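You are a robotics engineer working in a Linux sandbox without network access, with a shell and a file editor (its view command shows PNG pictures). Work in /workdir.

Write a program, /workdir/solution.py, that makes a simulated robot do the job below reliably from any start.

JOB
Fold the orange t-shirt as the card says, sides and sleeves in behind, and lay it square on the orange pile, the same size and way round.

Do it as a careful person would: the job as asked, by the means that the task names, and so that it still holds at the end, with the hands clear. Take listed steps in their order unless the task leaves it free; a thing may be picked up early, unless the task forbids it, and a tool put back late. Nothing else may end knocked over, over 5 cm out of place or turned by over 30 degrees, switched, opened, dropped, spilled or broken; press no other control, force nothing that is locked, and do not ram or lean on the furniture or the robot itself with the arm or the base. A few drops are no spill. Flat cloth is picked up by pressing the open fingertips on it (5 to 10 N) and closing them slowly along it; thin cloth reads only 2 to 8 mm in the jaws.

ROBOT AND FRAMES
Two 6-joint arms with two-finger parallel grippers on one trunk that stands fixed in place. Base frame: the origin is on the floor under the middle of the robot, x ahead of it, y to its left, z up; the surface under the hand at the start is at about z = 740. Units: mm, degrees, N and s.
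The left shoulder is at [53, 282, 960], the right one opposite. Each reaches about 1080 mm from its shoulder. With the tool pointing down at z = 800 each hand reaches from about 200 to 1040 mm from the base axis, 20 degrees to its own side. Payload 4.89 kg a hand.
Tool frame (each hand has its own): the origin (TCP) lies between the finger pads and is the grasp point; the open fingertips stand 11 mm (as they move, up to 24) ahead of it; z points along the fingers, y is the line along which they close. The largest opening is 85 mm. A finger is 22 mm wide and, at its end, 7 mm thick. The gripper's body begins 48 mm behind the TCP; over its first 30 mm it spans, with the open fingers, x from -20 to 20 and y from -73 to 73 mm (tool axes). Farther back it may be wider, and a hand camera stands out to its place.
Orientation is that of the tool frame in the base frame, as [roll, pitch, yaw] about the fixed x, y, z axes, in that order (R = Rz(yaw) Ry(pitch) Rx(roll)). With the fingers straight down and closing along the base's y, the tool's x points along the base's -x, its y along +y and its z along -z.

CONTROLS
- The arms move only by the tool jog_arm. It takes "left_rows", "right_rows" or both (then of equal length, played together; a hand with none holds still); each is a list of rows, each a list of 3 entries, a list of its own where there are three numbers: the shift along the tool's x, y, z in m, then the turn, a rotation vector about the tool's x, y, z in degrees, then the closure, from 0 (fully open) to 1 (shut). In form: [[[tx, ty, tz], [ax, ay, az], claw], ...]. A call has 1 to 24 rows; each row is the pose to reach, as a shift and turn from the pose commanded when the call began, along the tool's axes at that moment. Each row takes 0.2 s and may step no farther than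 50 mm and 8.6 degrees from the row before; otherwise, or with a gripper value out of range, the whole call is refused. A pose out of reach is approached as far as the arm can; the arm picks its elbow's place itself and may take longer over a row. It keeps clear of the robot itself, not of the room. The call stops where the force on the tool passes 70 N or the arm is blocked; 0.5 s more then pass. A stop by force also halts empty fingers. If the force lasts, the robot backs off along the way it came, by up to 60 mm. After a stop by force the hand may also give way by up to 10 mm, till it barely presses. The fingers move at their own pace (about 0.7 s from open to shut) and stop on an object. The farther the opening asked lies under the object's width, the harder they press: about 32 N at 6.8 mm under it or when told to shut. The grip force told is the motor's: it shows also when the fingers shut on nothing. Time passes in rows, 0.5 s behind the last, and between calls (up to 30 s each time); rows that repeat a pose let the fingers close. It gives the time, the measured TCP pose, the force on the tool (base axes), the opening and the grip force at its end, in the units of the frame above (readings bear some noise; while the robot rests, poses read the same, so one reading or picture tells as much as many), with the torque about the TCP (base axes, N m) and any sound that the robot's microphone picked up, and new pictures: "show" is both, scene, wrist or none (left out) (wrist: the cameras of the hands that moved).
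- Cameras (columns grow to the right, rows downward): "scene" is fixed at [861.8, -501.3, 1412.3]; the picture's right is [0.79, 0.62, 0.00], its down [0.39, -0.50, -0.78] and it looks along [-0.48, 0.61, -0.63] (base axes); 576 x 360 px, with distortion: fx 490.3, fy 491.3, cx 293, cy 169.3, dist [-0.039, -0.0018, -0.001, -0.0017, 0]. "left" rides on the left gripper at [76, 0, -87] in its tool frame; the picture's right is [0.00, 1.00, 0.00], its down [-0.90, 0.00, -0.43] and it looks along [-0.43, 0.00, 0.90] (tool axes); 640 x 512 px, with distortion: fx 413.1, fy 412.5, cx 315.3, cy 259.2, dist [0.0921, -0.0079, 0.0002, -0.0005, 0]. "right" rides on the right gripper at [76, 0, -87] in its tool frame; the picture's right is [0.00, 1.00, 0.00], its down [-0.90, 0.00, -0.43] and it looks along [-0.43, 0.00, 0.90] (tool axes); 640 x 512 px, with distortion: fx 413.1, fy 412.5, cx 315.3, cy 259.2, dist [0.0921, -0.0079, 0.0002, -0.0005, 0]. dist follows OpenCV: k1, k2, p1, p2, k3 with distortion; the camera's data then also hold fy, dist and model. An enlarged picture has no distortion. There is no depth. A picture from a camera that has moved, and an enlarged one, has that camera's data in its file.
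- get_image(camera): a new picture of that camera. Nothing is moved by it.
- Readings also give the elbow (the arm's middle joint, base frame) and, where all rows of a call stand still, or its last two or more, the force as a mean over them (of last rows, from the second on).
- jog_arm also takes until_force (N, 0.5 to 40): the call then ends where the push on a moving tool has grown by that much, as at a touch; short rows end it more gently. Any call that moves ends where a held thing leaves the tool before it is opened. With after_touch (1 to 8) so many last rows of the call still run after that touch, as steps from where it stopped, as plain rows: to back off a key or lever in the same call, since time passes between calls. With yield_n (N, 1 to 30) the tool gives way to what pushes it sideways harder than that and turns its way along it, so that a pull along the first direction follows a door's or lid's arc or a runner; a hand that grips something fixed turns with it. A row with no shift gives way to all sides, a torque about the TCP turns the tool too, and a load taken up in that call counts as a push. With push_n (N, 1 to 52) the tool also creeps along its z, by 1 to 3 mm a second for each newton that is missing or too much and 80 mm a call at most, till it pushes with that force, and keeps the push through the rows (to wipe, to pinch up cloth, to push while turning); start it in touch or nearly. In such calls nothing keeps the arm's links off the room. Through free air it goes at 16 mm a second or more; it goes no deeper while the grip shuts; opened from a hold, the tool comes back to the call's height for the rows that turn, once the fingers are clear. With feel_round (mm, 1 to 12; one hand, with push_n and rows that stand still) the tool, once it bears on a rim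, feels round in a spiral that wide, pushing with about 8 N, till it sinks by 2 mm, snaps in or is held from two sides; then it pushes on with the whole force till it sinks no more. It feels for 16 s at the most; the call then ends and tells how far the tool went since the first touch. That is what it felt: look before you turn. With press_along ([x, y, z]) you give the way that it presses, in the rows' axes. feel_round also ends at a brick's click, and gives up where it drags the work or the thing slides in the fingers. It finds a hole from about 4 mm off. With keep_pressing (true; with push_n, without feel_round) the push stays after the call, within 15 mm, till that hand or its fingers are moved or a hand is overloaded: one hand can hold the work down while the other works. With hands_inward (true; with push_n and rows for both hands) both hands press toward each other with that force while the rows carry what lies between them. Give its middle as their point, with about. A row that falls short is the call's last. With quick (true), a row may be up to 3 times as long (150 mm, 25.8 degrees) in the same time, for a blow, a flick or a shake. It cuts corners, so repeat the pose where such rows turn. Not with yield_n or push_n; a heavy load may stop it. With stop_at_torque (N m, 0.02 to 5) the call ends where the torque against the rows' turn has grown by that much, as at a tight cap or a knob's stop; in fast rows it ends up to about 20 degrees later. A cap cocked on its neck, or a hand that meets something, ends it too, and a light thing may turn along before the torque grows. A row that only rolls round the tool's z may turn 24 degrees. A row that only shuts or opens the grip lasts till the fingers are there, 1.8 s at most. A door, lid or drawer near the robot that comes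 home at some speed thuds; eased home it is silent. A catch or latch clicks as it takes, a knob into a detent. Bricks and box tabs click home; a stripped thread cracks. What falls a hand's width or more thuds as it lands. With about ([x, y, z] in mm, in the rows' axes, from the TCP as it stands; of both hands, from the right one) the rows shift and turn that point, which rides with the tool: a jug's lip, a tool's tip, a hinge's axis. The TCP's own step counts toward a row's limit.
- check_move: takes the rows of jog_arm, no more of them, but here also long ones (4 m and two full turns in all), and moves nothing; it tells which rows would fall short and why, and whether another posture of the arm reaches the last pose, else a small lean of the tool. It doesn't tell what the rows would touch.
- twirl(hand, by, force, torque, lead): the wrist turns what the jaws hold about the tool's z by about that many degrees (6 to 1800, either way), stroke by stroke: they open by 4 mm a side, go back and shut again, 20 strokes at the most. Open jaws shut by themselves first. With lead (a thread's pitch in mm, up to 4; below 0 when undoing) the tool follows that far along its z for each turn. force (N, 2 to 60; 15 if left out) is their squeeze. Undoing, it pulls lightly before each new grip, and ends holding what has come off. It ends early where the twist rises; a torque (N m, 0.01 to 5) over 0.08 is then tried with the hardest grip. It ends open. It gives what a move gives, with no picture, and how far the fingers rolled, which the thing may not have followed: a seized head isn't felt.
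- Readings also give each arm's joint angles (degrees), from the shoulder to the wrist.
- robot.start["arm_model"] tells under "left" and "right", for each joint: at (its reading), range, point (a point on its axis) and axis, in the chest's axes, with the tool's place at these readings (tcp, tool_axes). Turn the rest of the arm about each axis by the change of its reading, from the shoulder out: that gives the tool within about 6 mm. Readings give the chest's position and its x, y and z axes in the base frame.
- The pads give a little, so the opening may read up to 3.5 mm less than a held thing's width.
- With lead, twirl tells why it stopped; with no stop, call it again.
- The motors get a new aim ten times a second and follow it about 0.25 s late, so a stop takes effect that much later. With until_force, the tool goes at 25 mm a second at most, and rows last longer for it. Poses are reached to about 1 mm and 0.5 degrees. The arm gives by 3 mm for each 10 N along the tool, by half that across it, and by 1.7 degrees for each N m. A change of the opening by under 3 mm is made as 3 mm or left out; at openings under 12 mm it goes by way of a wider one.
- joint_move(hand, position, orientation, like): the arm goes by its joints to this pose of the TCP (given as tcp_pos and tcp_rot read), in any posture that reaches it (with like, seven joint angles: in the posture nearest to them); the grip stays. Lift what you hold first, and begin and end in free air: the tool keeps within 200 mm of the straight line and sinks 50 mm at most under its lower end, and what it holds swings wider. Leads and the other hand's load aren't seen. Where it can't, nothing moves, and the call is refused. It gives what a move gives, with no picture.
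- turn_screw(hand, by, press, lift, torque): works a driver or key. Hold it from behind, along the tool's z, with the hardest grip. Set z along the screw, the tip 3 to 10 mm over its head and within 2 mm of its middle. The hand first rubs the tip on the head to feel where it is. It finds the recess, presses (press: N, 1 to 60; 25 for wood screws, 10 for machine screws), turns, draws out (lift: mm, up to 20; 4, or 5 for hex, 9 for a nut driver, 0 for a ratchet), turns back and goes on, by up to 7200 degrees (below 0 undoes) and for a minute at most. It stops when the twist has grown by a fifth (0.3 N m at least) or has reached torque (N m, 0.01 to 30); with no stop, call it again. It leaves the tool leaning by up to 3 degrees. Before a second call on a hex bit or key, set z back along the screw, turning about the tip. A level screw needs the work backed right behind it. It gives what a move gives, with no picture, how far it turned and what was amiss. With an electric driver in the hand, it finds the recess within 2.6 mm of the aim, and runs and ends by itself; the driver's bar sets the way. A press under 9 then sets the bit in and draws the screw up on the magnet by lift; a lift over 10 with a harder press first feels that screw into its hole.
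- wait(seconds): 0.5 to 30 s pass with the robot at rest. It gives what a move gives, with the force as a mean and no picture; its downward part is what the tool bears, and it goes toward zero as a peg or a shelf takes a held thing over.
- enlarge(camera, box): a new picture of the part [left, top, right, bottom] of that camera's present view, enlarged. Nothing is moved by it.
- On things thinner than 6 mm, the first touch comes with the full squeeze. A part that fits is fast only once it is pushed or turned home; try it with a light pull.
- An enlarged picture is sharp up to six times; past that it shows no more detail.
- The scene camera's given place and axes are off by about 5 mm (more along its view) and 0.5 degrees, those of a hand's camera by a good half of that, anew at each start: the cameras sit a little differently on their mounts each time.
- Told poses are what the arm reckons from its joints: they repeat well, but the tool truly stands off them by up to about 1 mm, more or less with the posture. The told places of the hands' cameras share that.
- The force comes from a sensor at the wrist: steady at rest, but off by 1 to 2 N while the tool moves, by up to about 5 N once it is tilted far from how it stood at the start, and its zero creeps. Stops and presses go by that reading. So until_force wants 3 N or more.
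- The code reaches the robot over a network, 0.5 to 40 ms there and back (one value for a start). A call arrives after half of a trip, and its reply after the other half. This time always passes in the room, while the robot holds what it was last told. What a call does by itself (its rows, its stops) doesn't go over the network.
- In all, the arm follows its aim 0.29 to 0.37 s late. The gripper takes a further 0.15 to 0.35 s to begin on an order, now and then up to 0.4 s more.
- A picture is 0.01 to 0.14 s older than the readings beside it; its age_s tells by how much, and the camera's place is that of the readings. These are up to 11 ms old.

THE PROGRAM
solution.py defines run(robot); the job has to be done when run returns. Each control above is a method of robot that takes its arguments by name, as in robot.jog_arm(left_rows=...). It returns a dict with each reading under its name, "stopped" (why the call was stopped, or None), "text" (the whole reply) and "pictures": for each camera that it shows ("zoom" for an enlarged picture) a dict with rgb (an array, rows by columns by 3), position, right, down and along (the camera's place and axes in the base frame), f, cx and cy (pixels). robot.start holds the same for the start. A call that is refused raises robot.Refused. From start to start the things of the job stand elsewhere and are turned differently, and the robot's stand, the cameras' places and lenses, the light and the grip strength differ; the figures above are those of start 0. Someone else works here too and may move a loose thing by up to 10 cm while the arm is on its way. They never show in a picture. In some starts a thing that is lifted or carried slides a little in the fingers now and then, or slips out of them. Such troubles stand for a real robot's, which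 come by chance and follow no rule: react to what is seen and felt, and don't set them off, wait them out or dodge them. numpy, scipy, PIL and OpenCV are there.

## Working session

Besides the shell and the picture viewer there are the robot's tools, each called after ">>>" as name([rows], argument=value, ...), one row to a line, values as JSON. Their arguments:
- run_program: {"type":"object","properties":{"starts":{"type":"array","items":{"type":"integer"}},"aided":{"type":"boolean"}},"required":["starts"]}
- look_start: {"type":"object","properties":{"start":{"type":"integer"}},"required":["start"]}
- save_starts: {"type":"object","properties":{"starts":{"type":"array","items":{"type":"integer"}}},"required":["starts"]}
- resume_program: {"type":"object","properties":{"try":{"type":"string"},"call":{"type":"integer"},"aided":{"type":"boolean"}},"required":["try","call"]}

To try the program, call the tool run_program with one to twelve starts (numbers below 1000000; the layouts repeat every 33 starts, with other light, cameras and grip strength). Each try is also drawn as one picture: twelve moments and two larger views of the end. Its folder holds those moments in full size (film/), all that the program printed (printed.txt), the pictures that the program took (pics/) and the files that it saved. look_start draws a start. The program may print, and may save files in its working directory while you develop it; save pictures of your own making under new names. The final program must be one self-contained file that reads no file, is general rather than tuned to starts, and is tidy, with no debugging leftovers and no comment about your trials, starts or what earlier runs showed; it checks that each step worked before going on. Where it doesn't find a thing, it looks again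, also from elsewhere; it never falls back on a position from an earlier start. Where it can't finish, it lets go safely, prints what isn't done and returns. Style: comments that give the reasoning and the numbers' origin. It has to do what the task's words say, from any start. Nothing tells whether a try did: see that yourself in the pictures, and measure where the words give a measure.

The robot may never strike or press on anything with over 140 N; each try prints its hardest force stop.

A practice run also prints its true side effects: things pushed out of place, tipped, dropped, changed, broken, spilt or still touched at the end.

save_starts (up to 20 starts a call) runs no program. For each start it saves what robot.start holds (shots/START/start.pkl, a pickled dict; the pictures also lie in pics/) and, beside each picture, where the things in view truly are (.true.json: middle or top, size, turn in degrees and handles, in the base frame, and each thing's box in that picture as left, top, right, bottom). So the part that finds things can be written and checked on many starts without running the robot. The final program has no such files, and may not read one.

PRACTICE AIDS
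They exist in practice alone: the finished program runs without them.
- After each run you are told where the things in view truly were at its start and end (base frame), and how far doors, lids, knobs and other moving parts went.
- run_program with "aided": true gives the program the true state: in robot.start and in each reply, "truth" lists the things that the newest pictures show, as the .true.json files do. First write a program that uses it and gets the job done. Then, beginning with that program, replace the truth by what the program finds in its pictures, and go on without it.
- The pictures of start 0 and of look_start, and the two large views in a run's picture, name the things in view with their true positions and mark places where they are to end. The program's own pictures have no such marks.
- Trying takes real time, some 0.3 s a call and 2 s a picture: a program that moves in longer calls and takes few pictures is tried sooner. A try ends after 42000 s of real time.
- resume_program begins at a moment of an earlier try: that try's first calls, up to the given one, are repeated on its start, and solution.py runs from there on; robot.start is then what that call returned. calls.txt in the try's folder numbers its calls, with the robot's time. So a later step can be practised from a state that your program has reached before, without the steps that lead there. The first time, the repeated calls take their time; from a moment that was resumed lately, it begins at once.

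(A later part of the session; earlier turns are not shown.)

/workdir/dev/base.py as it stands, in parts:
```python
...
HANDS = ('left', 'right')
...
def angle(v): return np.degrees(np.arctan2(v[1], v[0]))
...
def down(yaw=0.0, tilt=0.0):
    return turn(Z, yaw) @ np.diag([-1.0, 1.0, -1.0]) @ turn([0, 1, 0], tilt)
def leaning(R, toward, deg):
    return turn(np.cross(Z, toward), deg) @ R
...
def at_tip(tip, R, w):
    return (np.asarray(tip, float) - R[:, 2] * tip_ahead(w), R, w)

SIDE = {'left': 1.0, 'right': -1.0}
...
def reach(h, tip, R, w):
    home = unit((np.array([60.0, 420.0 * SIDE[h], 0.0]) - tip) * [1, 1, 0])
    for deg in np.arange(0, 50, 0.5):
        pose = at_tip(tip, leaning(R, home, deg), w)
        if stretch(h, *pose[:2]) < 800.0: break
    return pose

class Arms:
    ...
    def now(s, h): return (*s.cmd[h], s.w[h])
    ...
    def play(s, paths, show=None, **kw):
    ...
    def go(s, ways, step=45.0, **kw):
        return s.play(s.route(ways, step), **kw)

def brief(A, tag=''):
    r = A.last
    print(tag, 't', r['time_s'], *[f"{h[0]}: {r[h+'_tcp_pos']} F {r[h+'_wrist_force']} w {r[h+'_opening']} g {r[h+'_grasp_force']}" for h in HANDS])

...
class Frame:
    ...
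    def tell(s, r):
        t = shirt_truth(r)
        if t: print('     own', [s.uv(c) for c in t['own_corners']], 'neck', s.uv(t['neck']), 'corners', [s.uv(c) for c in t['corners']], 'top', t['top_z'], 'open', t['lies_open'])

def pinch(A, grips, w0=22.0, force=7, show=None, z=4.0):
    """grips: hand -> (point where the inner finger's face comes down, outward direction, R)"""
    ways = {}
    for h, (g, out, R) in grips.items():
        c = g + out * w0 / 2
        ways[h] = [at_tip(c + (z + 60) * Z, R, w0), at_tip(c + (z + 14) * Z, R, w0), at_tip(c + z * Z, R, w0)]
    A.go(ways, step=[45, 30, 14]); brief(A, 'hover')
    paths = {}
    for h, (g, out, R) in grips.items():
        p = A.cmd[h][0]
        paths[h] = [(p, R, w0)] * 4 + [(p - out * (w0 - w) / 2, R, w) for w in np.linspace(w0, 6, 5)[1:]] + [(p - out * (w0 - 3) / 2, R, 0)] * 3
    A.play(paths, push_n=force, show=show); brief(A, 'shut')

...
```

View /workdir/dev/v.png

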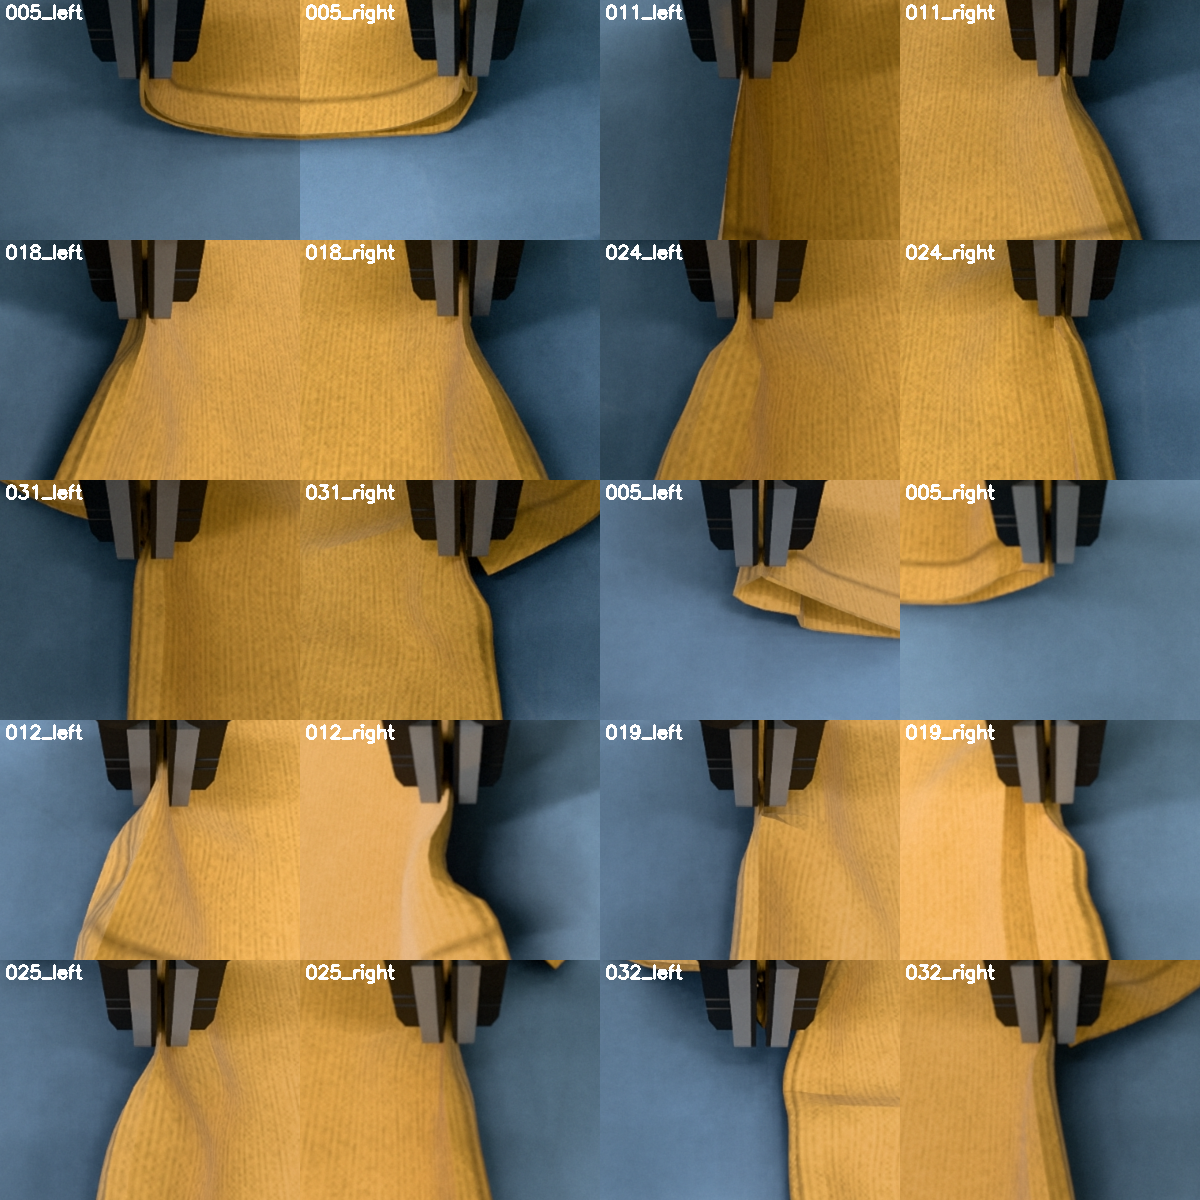

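```bash
cd /workdir; python3 - <<'E'
s=open('dev/base.py').read()
s=s[:s.index('def pinch(A')]
s+='''def pinch(A, grips, force=7, show=None):
    """grips: hand -> (edge point, outward direction, R, bite, lean)"""
    P = {}
    for h, (e, out, R0, bite, lean) in grips.items():
        th = np.radians(lean); R = leaning(R0, out, lean); P[h] = []
        for w in list(np.linspace(bite + 12, 6, 7)) + [0, 0, 0]:
            g = max(w, 3)
            mid = e - out * bite + out * g / 2 * np.cos(th) + Z * (3.5 + (7 + g / 2) * np.sin(th))
            P[h].append(at_tip(mid, R, g)[:2] + (w,))
    A.go({h: [(P[h][0][0] + z * Z, *P[h][0][1:]) for z in (60, 14, 0)] for h in P}, step=[45, 30, 14]); brief(A, 'hover')
    A.play({h: [P[h][0]] * 3 + P[h] for h in P}, push_n=force, show=show); brief(A, 'shut')

def look(A, F, u, h='left', H=450):
    R = down(F.yaw, 15)
    ways = {h: [(F(u - 20, 0, H) - R @ np.array([76, 0, -87.]), R, 85)]}
    o = 'right' if h == 'left' else 'left'
    ways[o] = [(np.array([520, -330 if o == 'right' else 380, 950.]), down(), 85)]
    A.go(ways)
    r = A.robot.get_image(camera=h); F.tell(r)

def fold(A, holds, d, lean0, show=None, n=16, steep=0.9):
    """holds: hand -> (held point, distance to the crease, R0, end height, end lean); d: direction of the fold"""
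    far = max(r for _, r, *_ in holds.values()); paths = {}
    for h, (g, r, R0, top, lean) in holds.items():
        paths[h] = []
        for t in np.linspace(0, 1, n + 1)[1:]:
            x = np.clip(far * (2 * t - 1), -r, r); k = (x / r + 1) / 2
            z = 4 + (top - 4) * k + steep * (np.hypot(r, 15) - np.hypot(x, 15))
            R = leaning(R0, d, -lean0 + (lean + lean0) * np.clip(1.5 * t - 0.25, 0, 1))
            paths[h].append(reach(h, g + d * (r + x) + z * Z, R, 0))
    A.play(paths, show=show); brief(A, 'over')

def let_go(A, d, show=None):
    ways = {}
    for h in HANDS:
        p, R, _ = A.now(h); tip = p + 24 * R[:, 2]
        ways[h] = [reach(h, tip + a * d + z * Z, R, 20) for a, z in ((1, 1), (2, 3), (3, 5), (30, 6), (36, 70))]
    A.go(ways, step=[9, 9, 9, 14, 35], show=show); brief(A, 'free')

def side_fold(A, F, s, half=93.0, lean=(15, 25), top=12.0, show=None):
    sl, hm = ('left', 'right') if s > 0 else ('right', 'left')
    pts = {sl: (336, 261, 22, lean[0]), hm: (16, 166.5, 18, lean[1])}
    R0 = down(F.yaw); out = s * F.V
    pinch(A, {h: (F(u, s * v), out, R0, b, 5) for h, (u, v, b, l) in pts.items()}, show=show); F.tell(A.last)
    fold(A, {h: (F(u, s * (v - b + 1.5)), v - b - half, R0, top, l) for h, (u, v, b, l) in pts.items()}, -out, 5, show); F.tell(A.last)
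    let_go(A, -out, show); F.tell(A.last)

def hem_fold(A, F, crease=214.0, v=72.0, show=None):
    R0 = {h: down(F.yaw - SIDE[h] * 90) for h in HANDS}
    pinch(A, {h: (F(0, SIDE[h] * v), -F.U, R0[h], 20, 10) for h in HANDS}, show=show); F.tell(A.last)
    fold(A, {h: (F(18, SIDE[h] * v), crease - 18, R0[h], 20, 15) for h in HANDS}, F.U, 10, show, n=20); F.tell(A.last)
    let_go(A, F.U, show); F.tell(A.last)
'''
open('dev/base.py','w').write(s)
E
cat dev/base.py > solution.py; cat >> solution.py <<'E'

def run(robot):
    A = Arms(robot)
    F = Frame([430.5, 61], angle([426.5, -79]))
    side_fold(A, F, 1, show='wrist')
    look(A, F, 250)
    side_fold(A, F, -1, show='wrist')
    look(A, F, 250)
    hem_fold(A, F, show='wrist')
    look(A, F, 330, H=330)
E
```

```text
(no output)
```

>>> run_program(starts=[0], aided=true)

```text
start 0: the program ran to its end; ended at 49 s after 18 calls; force stops 0; side effects: none; picture: runs/011_start0/film.png
truly, at the start (base frame, mm): orange t-shirt middle [658.0, 19.0, 742.0], its own corners (two of the hem, then the upper outer ends) [[400.0, -103.0, 742.0], [461.0, 225.0, 742.0], [817.0, 246.0, 743.0], [725.0, -250.0, 743.0]], the middle of its top edge [857.0, -18.0, 742.0], 100% lying open; folded orange t-shirt middle [675.0, -403.0, 792.0], turned -92.0 degrees; folded orange t-shirt middle [681.0, -399.0, 771.0], turned -91.0 degrees; folded orange t-shirt middle [675.0, -407.0, 750.0], turned -94.0 degrees
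truly, at the end (base frame, mm): orange t-shirt middle [745.0, 0.0, 752.0], its own corners (two of the hem, then the upper outer ends) [[851.0, -62.0, 746.0], [847.0, 13.0, 744.0], [760.0, -45.0, 752.0], [779.0, 42.0, 749.0]], the middle of its top edge [856.0, -15.0, 742.0], 28% lying open; folded orange t-shirt middle [675.0, -403.0, 792.0], turned -92.0 degrees; folded orange t-shirt middle [681.0, -399.0, 771.0], turned -91.0 degrees; folded orange t-shirt middle [675.0, -407.0, 750.0], turned -94.0 degrees
-93, 15], [422, -90, 6]] top 766.0 open 0.55
   !! right hand out of reach, approached as far as the arm can: row 6 (row 6: joint 3 at its end (1 is at the shoulder); short by 22.0 mm and 0.0 degrees)
free t 29.3 l: [445.9, 63.7, 810.2] F [0.3, -0.7, 1.0] w 19.5 g 0.1 r: [775.1, 86.0, 790.3] F [-0.1, -0.2, 0.4] w 19.5 g 0.1
     own [[1, -42, 16], [5, 27, 16], [337, -42, 14], [338, 47, 15]] neck [429, 1, 2] corners [[423, 92, 9], [-4, 94, 4], [-1, -100, 12], [422, -91, 5]] top 770.0 open 0.56
     own [[1, -42, 16], [5, 27, 16], [337, -42, 14], [338, 47, 15]] neck [429, 1, 2] corners [[423, 92, 9], [-4, 94, 4], [-1, -100, 12], [422, -91, 5]] top 770.0 open 0.56
hover t 36.6 l: [443.5, 132.7, 770.9] F [-0.1, -0.2, 0.4] w 31.9 g 0.0 r: [417.6, -10.0, 770.6] F [0.0, -0.2, 1.1] w 31.5 g 0.0
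shut t 39.8 l: [458.5, 128.8, 766.8] F [-2.0, 1.0, 5.8] w 3.1 g 32.3 r: [432.3, -12.2, 766.2] F [-3.0, -0.3, 6.8] w 6.1 g 2.7
     own [[17, -44, 22], [12, 30, 17], [337, -42, 14], [338, 47, 15]] neck [429, 1, 2] corners [[423, 92, 9], [21, 94, 1], [13, -95, 12], [422, -91, 5]] top 770.0 open 0.54
   !! left hand out of reach, approached as far as the arm can: row 20 (row 20: joint 3 at its end (1 is at the shoulder); short by 17.0 mm and 0.0 degrees)
over t 44.5 l: [839.5, 60.0, 791.7] F [-0.1, 0.2, 0.5] w 2.7 g 31.6 r: [826.2, -85.6, 781.3] F [-0.9, 0.7, 0.7] w 3.1 g 31.3
     own [[422, -46, 33], [415, 35, 26], [343, -45, 11], [346, 45, 9]] neck [431, 3, 2] corners [[423, 93, 8], [220, 77, 18], [233, -98, 16], [427, -88, 3]] top 781.0 open 0.28
   !! left hand out of reach, approached as far as the arm can: row 7 (row 7: joint 3 at its end (1 is at the shoulder); short by 22.0 mm and 0.0 degrees)
   !! right hand out of reach, approached as far as the arm can: row 7 (row 7: joint 3 at its end (1 is at the shoulder); short by 32.0 mm and 0.0 degrees)
free t 46.5 l: [868.3, 56.1, 841.7] F [-0.2, -0.2, 0.1] w 19.9 g 0.1 r: [857.8, -92.0, 819.1] F [0.0, -0.2, 0.3] w 19.9 g 0.0
     own [[436, -44, 6], [418, 29, 4], [343, -44, 12], [346, 45, 9]] neck [432, 3, 2] corners [[423, 94, 7], [220, 77, 16], [233, -98, 16], [435, -87, 18]] top 779.0 open 0.28
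   !! left hand out of reach, approached as far as the arm can: row 6 (row 6: joint 3 at its end (1 is at the shoulder); short by 13.0 mm and 8.0 degrees)
     own [[436, -44, 6], [418, 29, 4], [343, -44, 12], [346, 45, 9]] neck [432, 3, 2] corners [[423, 94, 7], [220, 77, 16], [233, -98, 16], [435, -87, 18]] top 779.0 open 0.28
```

```bash
cd /workdir; python3 dev/vis.py last left,right 5; head -9 $(ls -d runs/* | tail -1)/printed.txt
```

```text
/workdir/runs/011_start0 21
hover t 3.9 l: [808.0, 253.4, 767.9] F [-0.1, 0.0, 1.0] w 33.6 g 0.1 r: [476.3, 221.1, 768.6] F [-0.5, -0.3, 1.1] w 30.4 g 0.1
shut t 7.1 l: [805.2, 238.4, 765.9] F [0.4, 1.8, 6.8] w 1.7 g 31.9 r: [474.2, 208.0, 765.4] F [0.1, 0.8, 5.9] w 1.7 g 31.9
     own [[-3, -161, 2], [1, 151, 5], [346, 243, 1], [343, -251, 3]] neck [433, 1, 2] corners [[353, 236, 1], [0, 152, 1], [-3, -161, 2], [343, -251, 3]] top 752.0 open 1.0
over t 10.9 l: [749.8, -57.8, 772.8] F [-1.2, 0.0, -0.1] w 1.7 g 31.5 r: [451.4, 85.7, 773.1] F [0.4, -0.8, 0.5] w 1.7 g 31.8
     own [[-3, -162, 2], [1, 38, 13], [345, -49, 8], [344, -250, 3]] neck [431, 4, 2] corners [[423, 91, 12], [-3, 93, 6], [-3, -162, 2], [344, -250, 3]] top 764.0 open 0.8
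free t 13.8 l: [743.2, -92.8, 843.1] F [-0.6, 0.0, -0.6] w 19.5 g 0.0 r: [445.0, 50.6, 841.6] F [-0.2, 0.2, -0.2] w 19.5 g 0.1
     own [[-3, -162, 2], [4, 28, 16], [342, -48, 11], [344, -250, 3]] neck [431, 4, 2] corners [[423, 92, 12], [-3, 94, 4], [-3, -162, 2], [344, -250, 3]] top 766.0 open 0.8
     own [[-3, -162, 2], [4, 28, 16], [342, -48, 11], [344, -250, 3]] neck [431, 4, 2] corners [[423, 92, 12], [-3, 94, 4], [-3, -162, 2], [344, -250, 3]] top 766.0 open 0.8
hover t 20.3 l: [415.7, -105.7, 769.9] F [-0.5, 0.3, 0.9] w 29.6 g 0.1 r: [713.9, -253.8, 768.3] F [0.0, 0.0, 0.9] w 34.4 g 0.1
```

View /workdir/dev/v.png

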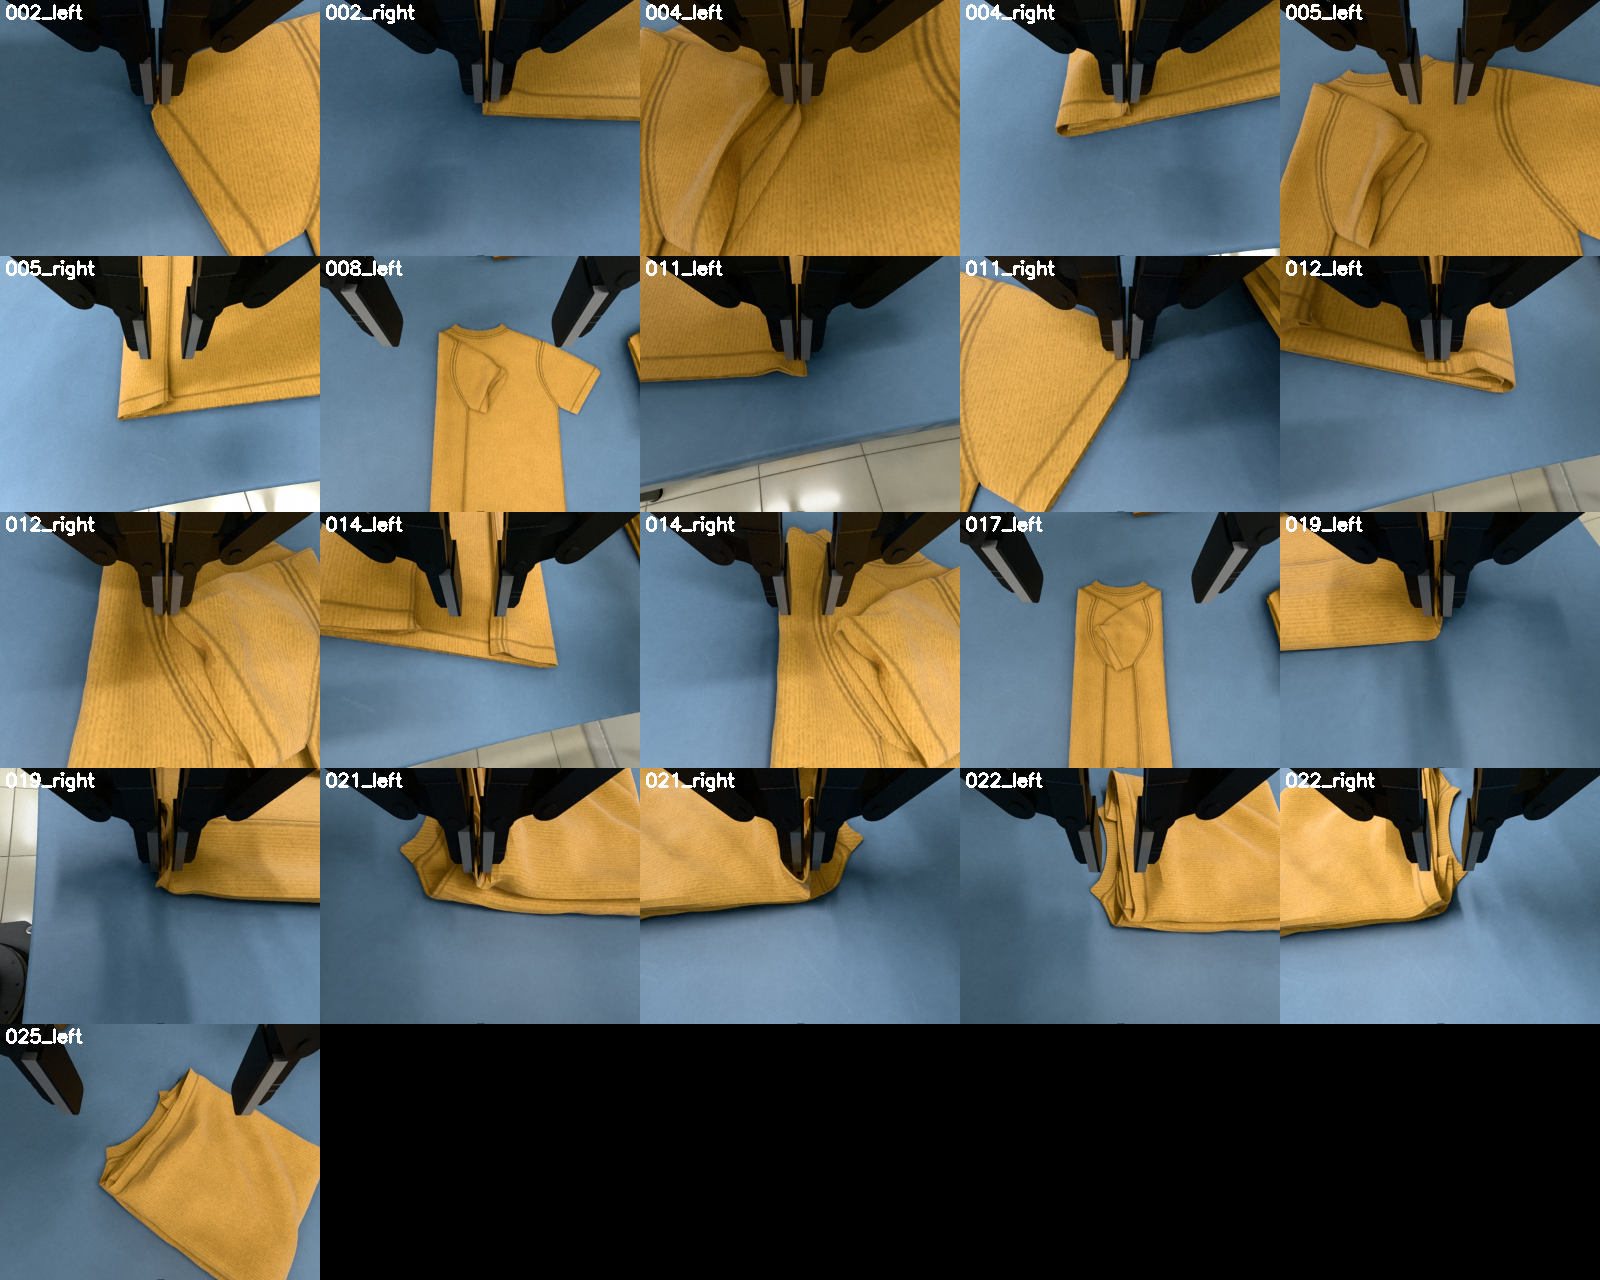

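```bash
cd /workdir; ls; ls runs; cat dev/base.py
```

```text
dev
pics
runs
shots
solution.py
start0
002_start1
004_start0
005_start0
006_start0
007_start0
008_start0
009_start0
010_start0
010_start1
011_start0
import numpy as np, cv2
from scipy.spatial.transform import Rotation as Rot

HANDS = ('left', 'right')
Z = np.array([0.0, 0.0, 1.0])
TABLE = 740.0

def unit(v): return np.asarray(v, float) / np.linalg.norm(v)
def heading(a): return np.array([np.cos(np.radians(a)), np.sin(np.radians(a)), 0.0])
def angle(v): return np.degrees(np.arctan2(v[1], v[0]))
def turn(axis, deg): return Rot.from_rotvec(np.radians(deg) * unit(axis)).as_matrix()
def down(yaw=0.0, tilt=0.0):
    return turn(Z, yaw) @ np.diag([-1.0, 1.0, -1.0]) @ turn([0, 1, 0], tilt)
def leaning(R, toward, deg):
    return turn(np.cross(Z, toward), deg) @ R
def tip_ahead(w):
    return 24.0 - 57.0 * (1 - np.sqrt(1 - ((w / 2 - 5) / 57.0) ** 2))
def at_tip(tip, R, w):
    return (np.asarray(tip, float) - R[:, 2] * tip_ahead(w), R, w)

SIDE = {'left': 1.0, 'right': -1.0}
def stretch(h, p, R):
    w = p - 142.0 * R[:, 2] - np.array([60.0, 420.0 * SIDE[h], 960.0])
    a = np.arctan2(w[1], w[0]) + SIDE[h] * np.arcsin(min(1.0, 134.0 / np.hypot(w[0], w[1])))
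    n = np.array([-np.sin(a), np.cos(a), 0.0])
    e = w - 100.0 * unit(np.cross(R[:, 2], n))
    return np.linalg.norm(e - n * (e @ n))

def reach(h, tip, R, w):
    home = unit((np.array([60.0, 420.0 * SIDE[h], 0.0]) - tip) * [1, 1, 0])
    for deg in np.arange(0, 50, 0.5):
        pose = at_tip(tip, leaning(R, home, deg), w)
        if stretch(h, *pose[:2]) < 800.0: break
    return pose

class Arms:
    def __init__(s, robot):
        s.robot = robot; s.last = robot.start; s.cmd = {}
        s.w = {h: (0.0 if robot.start[h + '_grasp_force'] > 10 else min(85.0, robot.start[h + '_opening'])) for h in HANDS}
        for h in HANDS: s.sync(h)
    def pose(s, h):
        return np.array(s.last[h + '_tcp_pos'], float), Rot.from_euler('xyz', s.last[h + '_tcp_rot'], degrees=True).as_matrix()
    def sync(s, h):
        p, R = s.pose(h); f = np.array(s.last[h + '_wrist_force'])
        if f[2] > 3.5: p = p - 0.3 * f[2] * Z
        s.cmd[h] = (p, R)
    def now(s, h): return (*s.cmd[h], s.w[h])
    def rows(s, h, part):
        p0, R0 = s.cmd[h]
        return [[(R0.T @ (p - p0) / 1000).tolist(), Rot.from_matrix(R0.T @ R).as_rotvec(degrees=True).tolist(), float(np.clip(1 - w / 85.0, 0, 1))] for p, R, w in part]
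    def play(s, paths, show=None, **kw):
        n = max(len(p) for p in paths.values())
        for i in range(0, n, 24):
            args = {}
            for h, path in paths.items():
                part = [path[min(k, len(path) - 1)] for k in range(i, min(n, i + 24))]
                args[h + '_rows'] = s.rows(h, part); s.w[h] = part[-1][2]
            if show and i + 24 >= n: args['show'] = show
            s.last = s.robot.jog_arm(**args, **kw)
            for h in paths: s.sync(h)
            for l in s.last['text'].split('\n'):
                if 'short' in l or 'reach' in l or 'sound' in l or 'clear' in l: print('   !!', l)
            if s.last['stopped']:
                print('   STOP', s.last['stopped']); break
        return s.last
    def route(s, ways, step=45.0):
        paths = {h: [] for h in ways}; at = {h: s.now(h) for h in ways}
        for k in range(max(map(len, ways.values()))):
            to = {h: w[min(k, len(w) - 1)] for h, w in ways.items()}
            rv = {h: Rot.from_matrix(at[h][1].T @ to[h][1]).as_rotvec() for h in ways}
            st = step[min(k, len(step) - 1)] if isinstance(step, (list, tuple)) else step
            n = max(1, int(np.ceil(max(max(np.linalg.norm(to[h][0] - at[h][0]) / st, np.degrees(np.linalg.norm(rv[h])) / 7.8) for h in ways))))
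            for h in ways:
                paths[h] += [(at[h][0] + (to[h][0] - at[h][0]) * i / n, at[h][1] @ Rot.from_rotvec(rv[h] * i / n).as_matrix(), to[h][2]) for i in range(1, n + 1)]
            at = to
        return paths
    def go(s, ways, step=45.0, **kw):
        return s.play(s.route(ways, step), **kw)

def brief(A, tag=''):
    r = A.last
    print(tag, 't', r['time_s'], *[f"{h[0]}: {r[h+'_tcp_pos']} F {r[h+'_wrist_force']} w {r[h+'_opening']} g {r[h+'_grasp_force']}" for h in HANDS])

def shirt_truth(r):
    T = r.get('truth') or []
    T = T['things'] if isinstance(T, dict) else T
    return next((t for t in T if t['name'] == 'orange t-shirt'), None)

def project(c, P):
    d = np.asarray(P, float) - c['position']; z = d @ c['along']; x = d @ c['right'] / z; y = d @ c['down'] / z
    k1, k2, p1, p2, k3 = c['dist']; r2 = x * x + y * y; g = 1 + k1 * r2 + k2 * r2 * r2
    u = c['f'] * (x * g + 2 * p1 * x * y + p2 * (r2 + 2 * x * x)) + c['cx']
    v = c['fy'] * (y * g + p1 * (r2 + 2 * y * y) + 2 * p2 * x * y) + c['cy']
    bad = (z <= 0) | (r2 > 2)
    return np.where(bad, -1e4, u).astype('f4'), np.where(bad, -1e4, v).astype('f4')

def sample(c, P):
    return cv2.remap(c['rgb'], *project(c, P), cv2.INTER_LINEAR)

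def is_cloth(rgb):
    r, g, b = np.moveaxis(rgb.astype(float), -1, 0)
    return (r - b > 0.45 * r) & (r > 50) & (g > 0.45 * r)

def edge_offset(c, e, out, along, span=(-30, -8)):
    a, b = np.meshgrid(np.arange(*span, 1.0), np.arange(-40, 40, 0.5), indexing='ij')
    m = is_cloth(sample(c, e + a[..., None] * along + b[..., None] * out))
    return float(np.median([b[0][np.nonzero(r)[0].max()] for r in m if r.any()]))

def frame_from_truth(r):
    t = shirt_truth(r); c = np.array(t['own_corners']); h = (c[0] + c[1]) / 2
    return Frame(h, angle(np.array(t['neck']) - h))

class Frame:
    def __init__(s, o, yaw):
        s.o = np.array([o[0], o[1], TABLE]); s.yaw = yaw; s.U = heading(yaw); s.V = heading(yaw + 90)
    def __call__(s, u, v, z=0.0): return s.o + u * s.U + v * s.V + z * Z
    def uv(s, p): d = np.asarray(p, float) - s.o; return np.round([d @ s.U, d @ s.V, d[2]], 0).astype(int).tolist()
    def tell(s, r):
        t = shirt_truth(r)
        if t: print('     own', [s.uv(c) for c in t['own_corners']], 'neck', s.uv(t['neck']), 'corners', [s.uv(c) for c in t['corners']], 'top', t['top_z'], 'open', t['lies_open'])

def pinch(A, grips, force=7, show=None):
    """grips: hand -> (edge point, outward direction, R, bite, lean)"""
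    P = {}
    for h, (e, out, R0, bite, lean) in grips.items():
        th = np.radians(lean); R = leaning(R0, out, lean); P[h] = []
        for w in list(np.linspace(bite + 12, 6, 7)) + [0, 0, 0]:
            g = max(w, 3)
            mid = e - out * bite + out * g / 2 * np.cos(th) + Z * (3.5 + (7 + g / 2) * np.sin(th))
            P[h].append(at_tip(mid, R, g)[:2] + (w,))
    A.go({h: [(P[h][0][0] + z * Z, *P[h][0][1:]) for z in (60, 14, 0)] for h in P}, step=[45, 30, 14]); brief(A, 'hover')
    A.play({h: [P[h][0]] * 3 + P[h] for h in P}, push_n=force, show=show); brief(A, 'shut')

def look(A, F, u, h='left', H=450):
    R = down(F.yaw, 15)
    ways = {h: [(F(u - 20, 0, H) - R @ np.array([76, 0, -87.]), R, 85)]}
    o = 'right' if h == 'left' else 'left'
    ways[o] = [(np.array([520, -330 if o == 'right' else 380, 950.]), down(), 85)]
    A.go(ways)
    r = A.robot.get_image(camera=h); F.tell(r)

def fold(A, holds, d, lean0, show=None, n=16, steep=0.9):
    """holds: hand -> (held point, distance to the crease, R0, end height, end lean); d: direction of the fold"""
    far = max(r for _, r, *_ in holds.values()); paths = {}
    for h, (g, r, R0, top, lean) in holds.items():
        paths[h] = []
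        for t in np.linspace(0, 1, n + 1)[1:]:
            x = np.clip(far * (2 * t - 1), -r, r); k = (x / r + 1) / 2
            z = 4 + (top - 4) * k + steep * (np.hypot(r, 15) - np.hypot(x, 15))
            R = leaning(R0, d, -lean0 + (lean + lean0) * np.clip(1.5 * t - 0.25, 0, 1))
            paths[h].append(reach(h, g + d * (r + x) + z * Z, R, 0))
    A.play(paths, show=show); brief(A, 'over')

def let_go(A, d, show=None):
    ways = {}
    for h in HANDS:
        p, R, _ = A.now(h); tip = p + 24 * R[:, 2]
        ways[h] = [reach(h, tip + a * d + z * Z, R, 20) for a, z in ((1, 1), (2, 3), (3, 5), (30, 6), (36, 70))]
    A.go(ways, step=[9, 9, 9, 14, 35], show=show); brief(A, 'free')

def side_fold(A, F, s, half=93.0, lean=(15, 25), top=12.0, show=None):
    sl, hm = ('left', 'right') if s > 0 else ('right', 'left')
    pts = {sl: (336, 261, 22, lean[0]), hm: (16, 166.5, 18, lean[1])}
    R0 = down(F.yaw); out = s * F.V
    pinch(A, {h: (F(u, s * v), out, R0, b, 5) for h, (u, v, b, l) in pts.items()}, show=show); F.tell(A.last)
    fold(A, {h: (F(u, s * (v - b + 1.5)), v - b - half, R0, top, l) for h, (u, v, b, l) in pts.items()}, -out, 5, show); F.tell(A.last)
    let_go(A, -out, show); F.tell(A.last)

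def hem_fold(A, F, crease=214.0, v=72.0, show=None):
    R0 = {h: down(F.yaw - SIDE[h] * 90) for h in HANDS}
    pinch(A, {h: (F(0, SIDE[h] * v), -F.U, R0[h], 20, 10) for h in HANDS}, show=show); F.tell(A.last)
    fold(A, {h: (F(18, SIDE[h] * v), crease - 18, R0[h], 20, 15) for h in HANDS}, F.U, 10, show, n=20); F.tell(A.last)
    let_go(A, F.U, show); F.tell(A.last)
```

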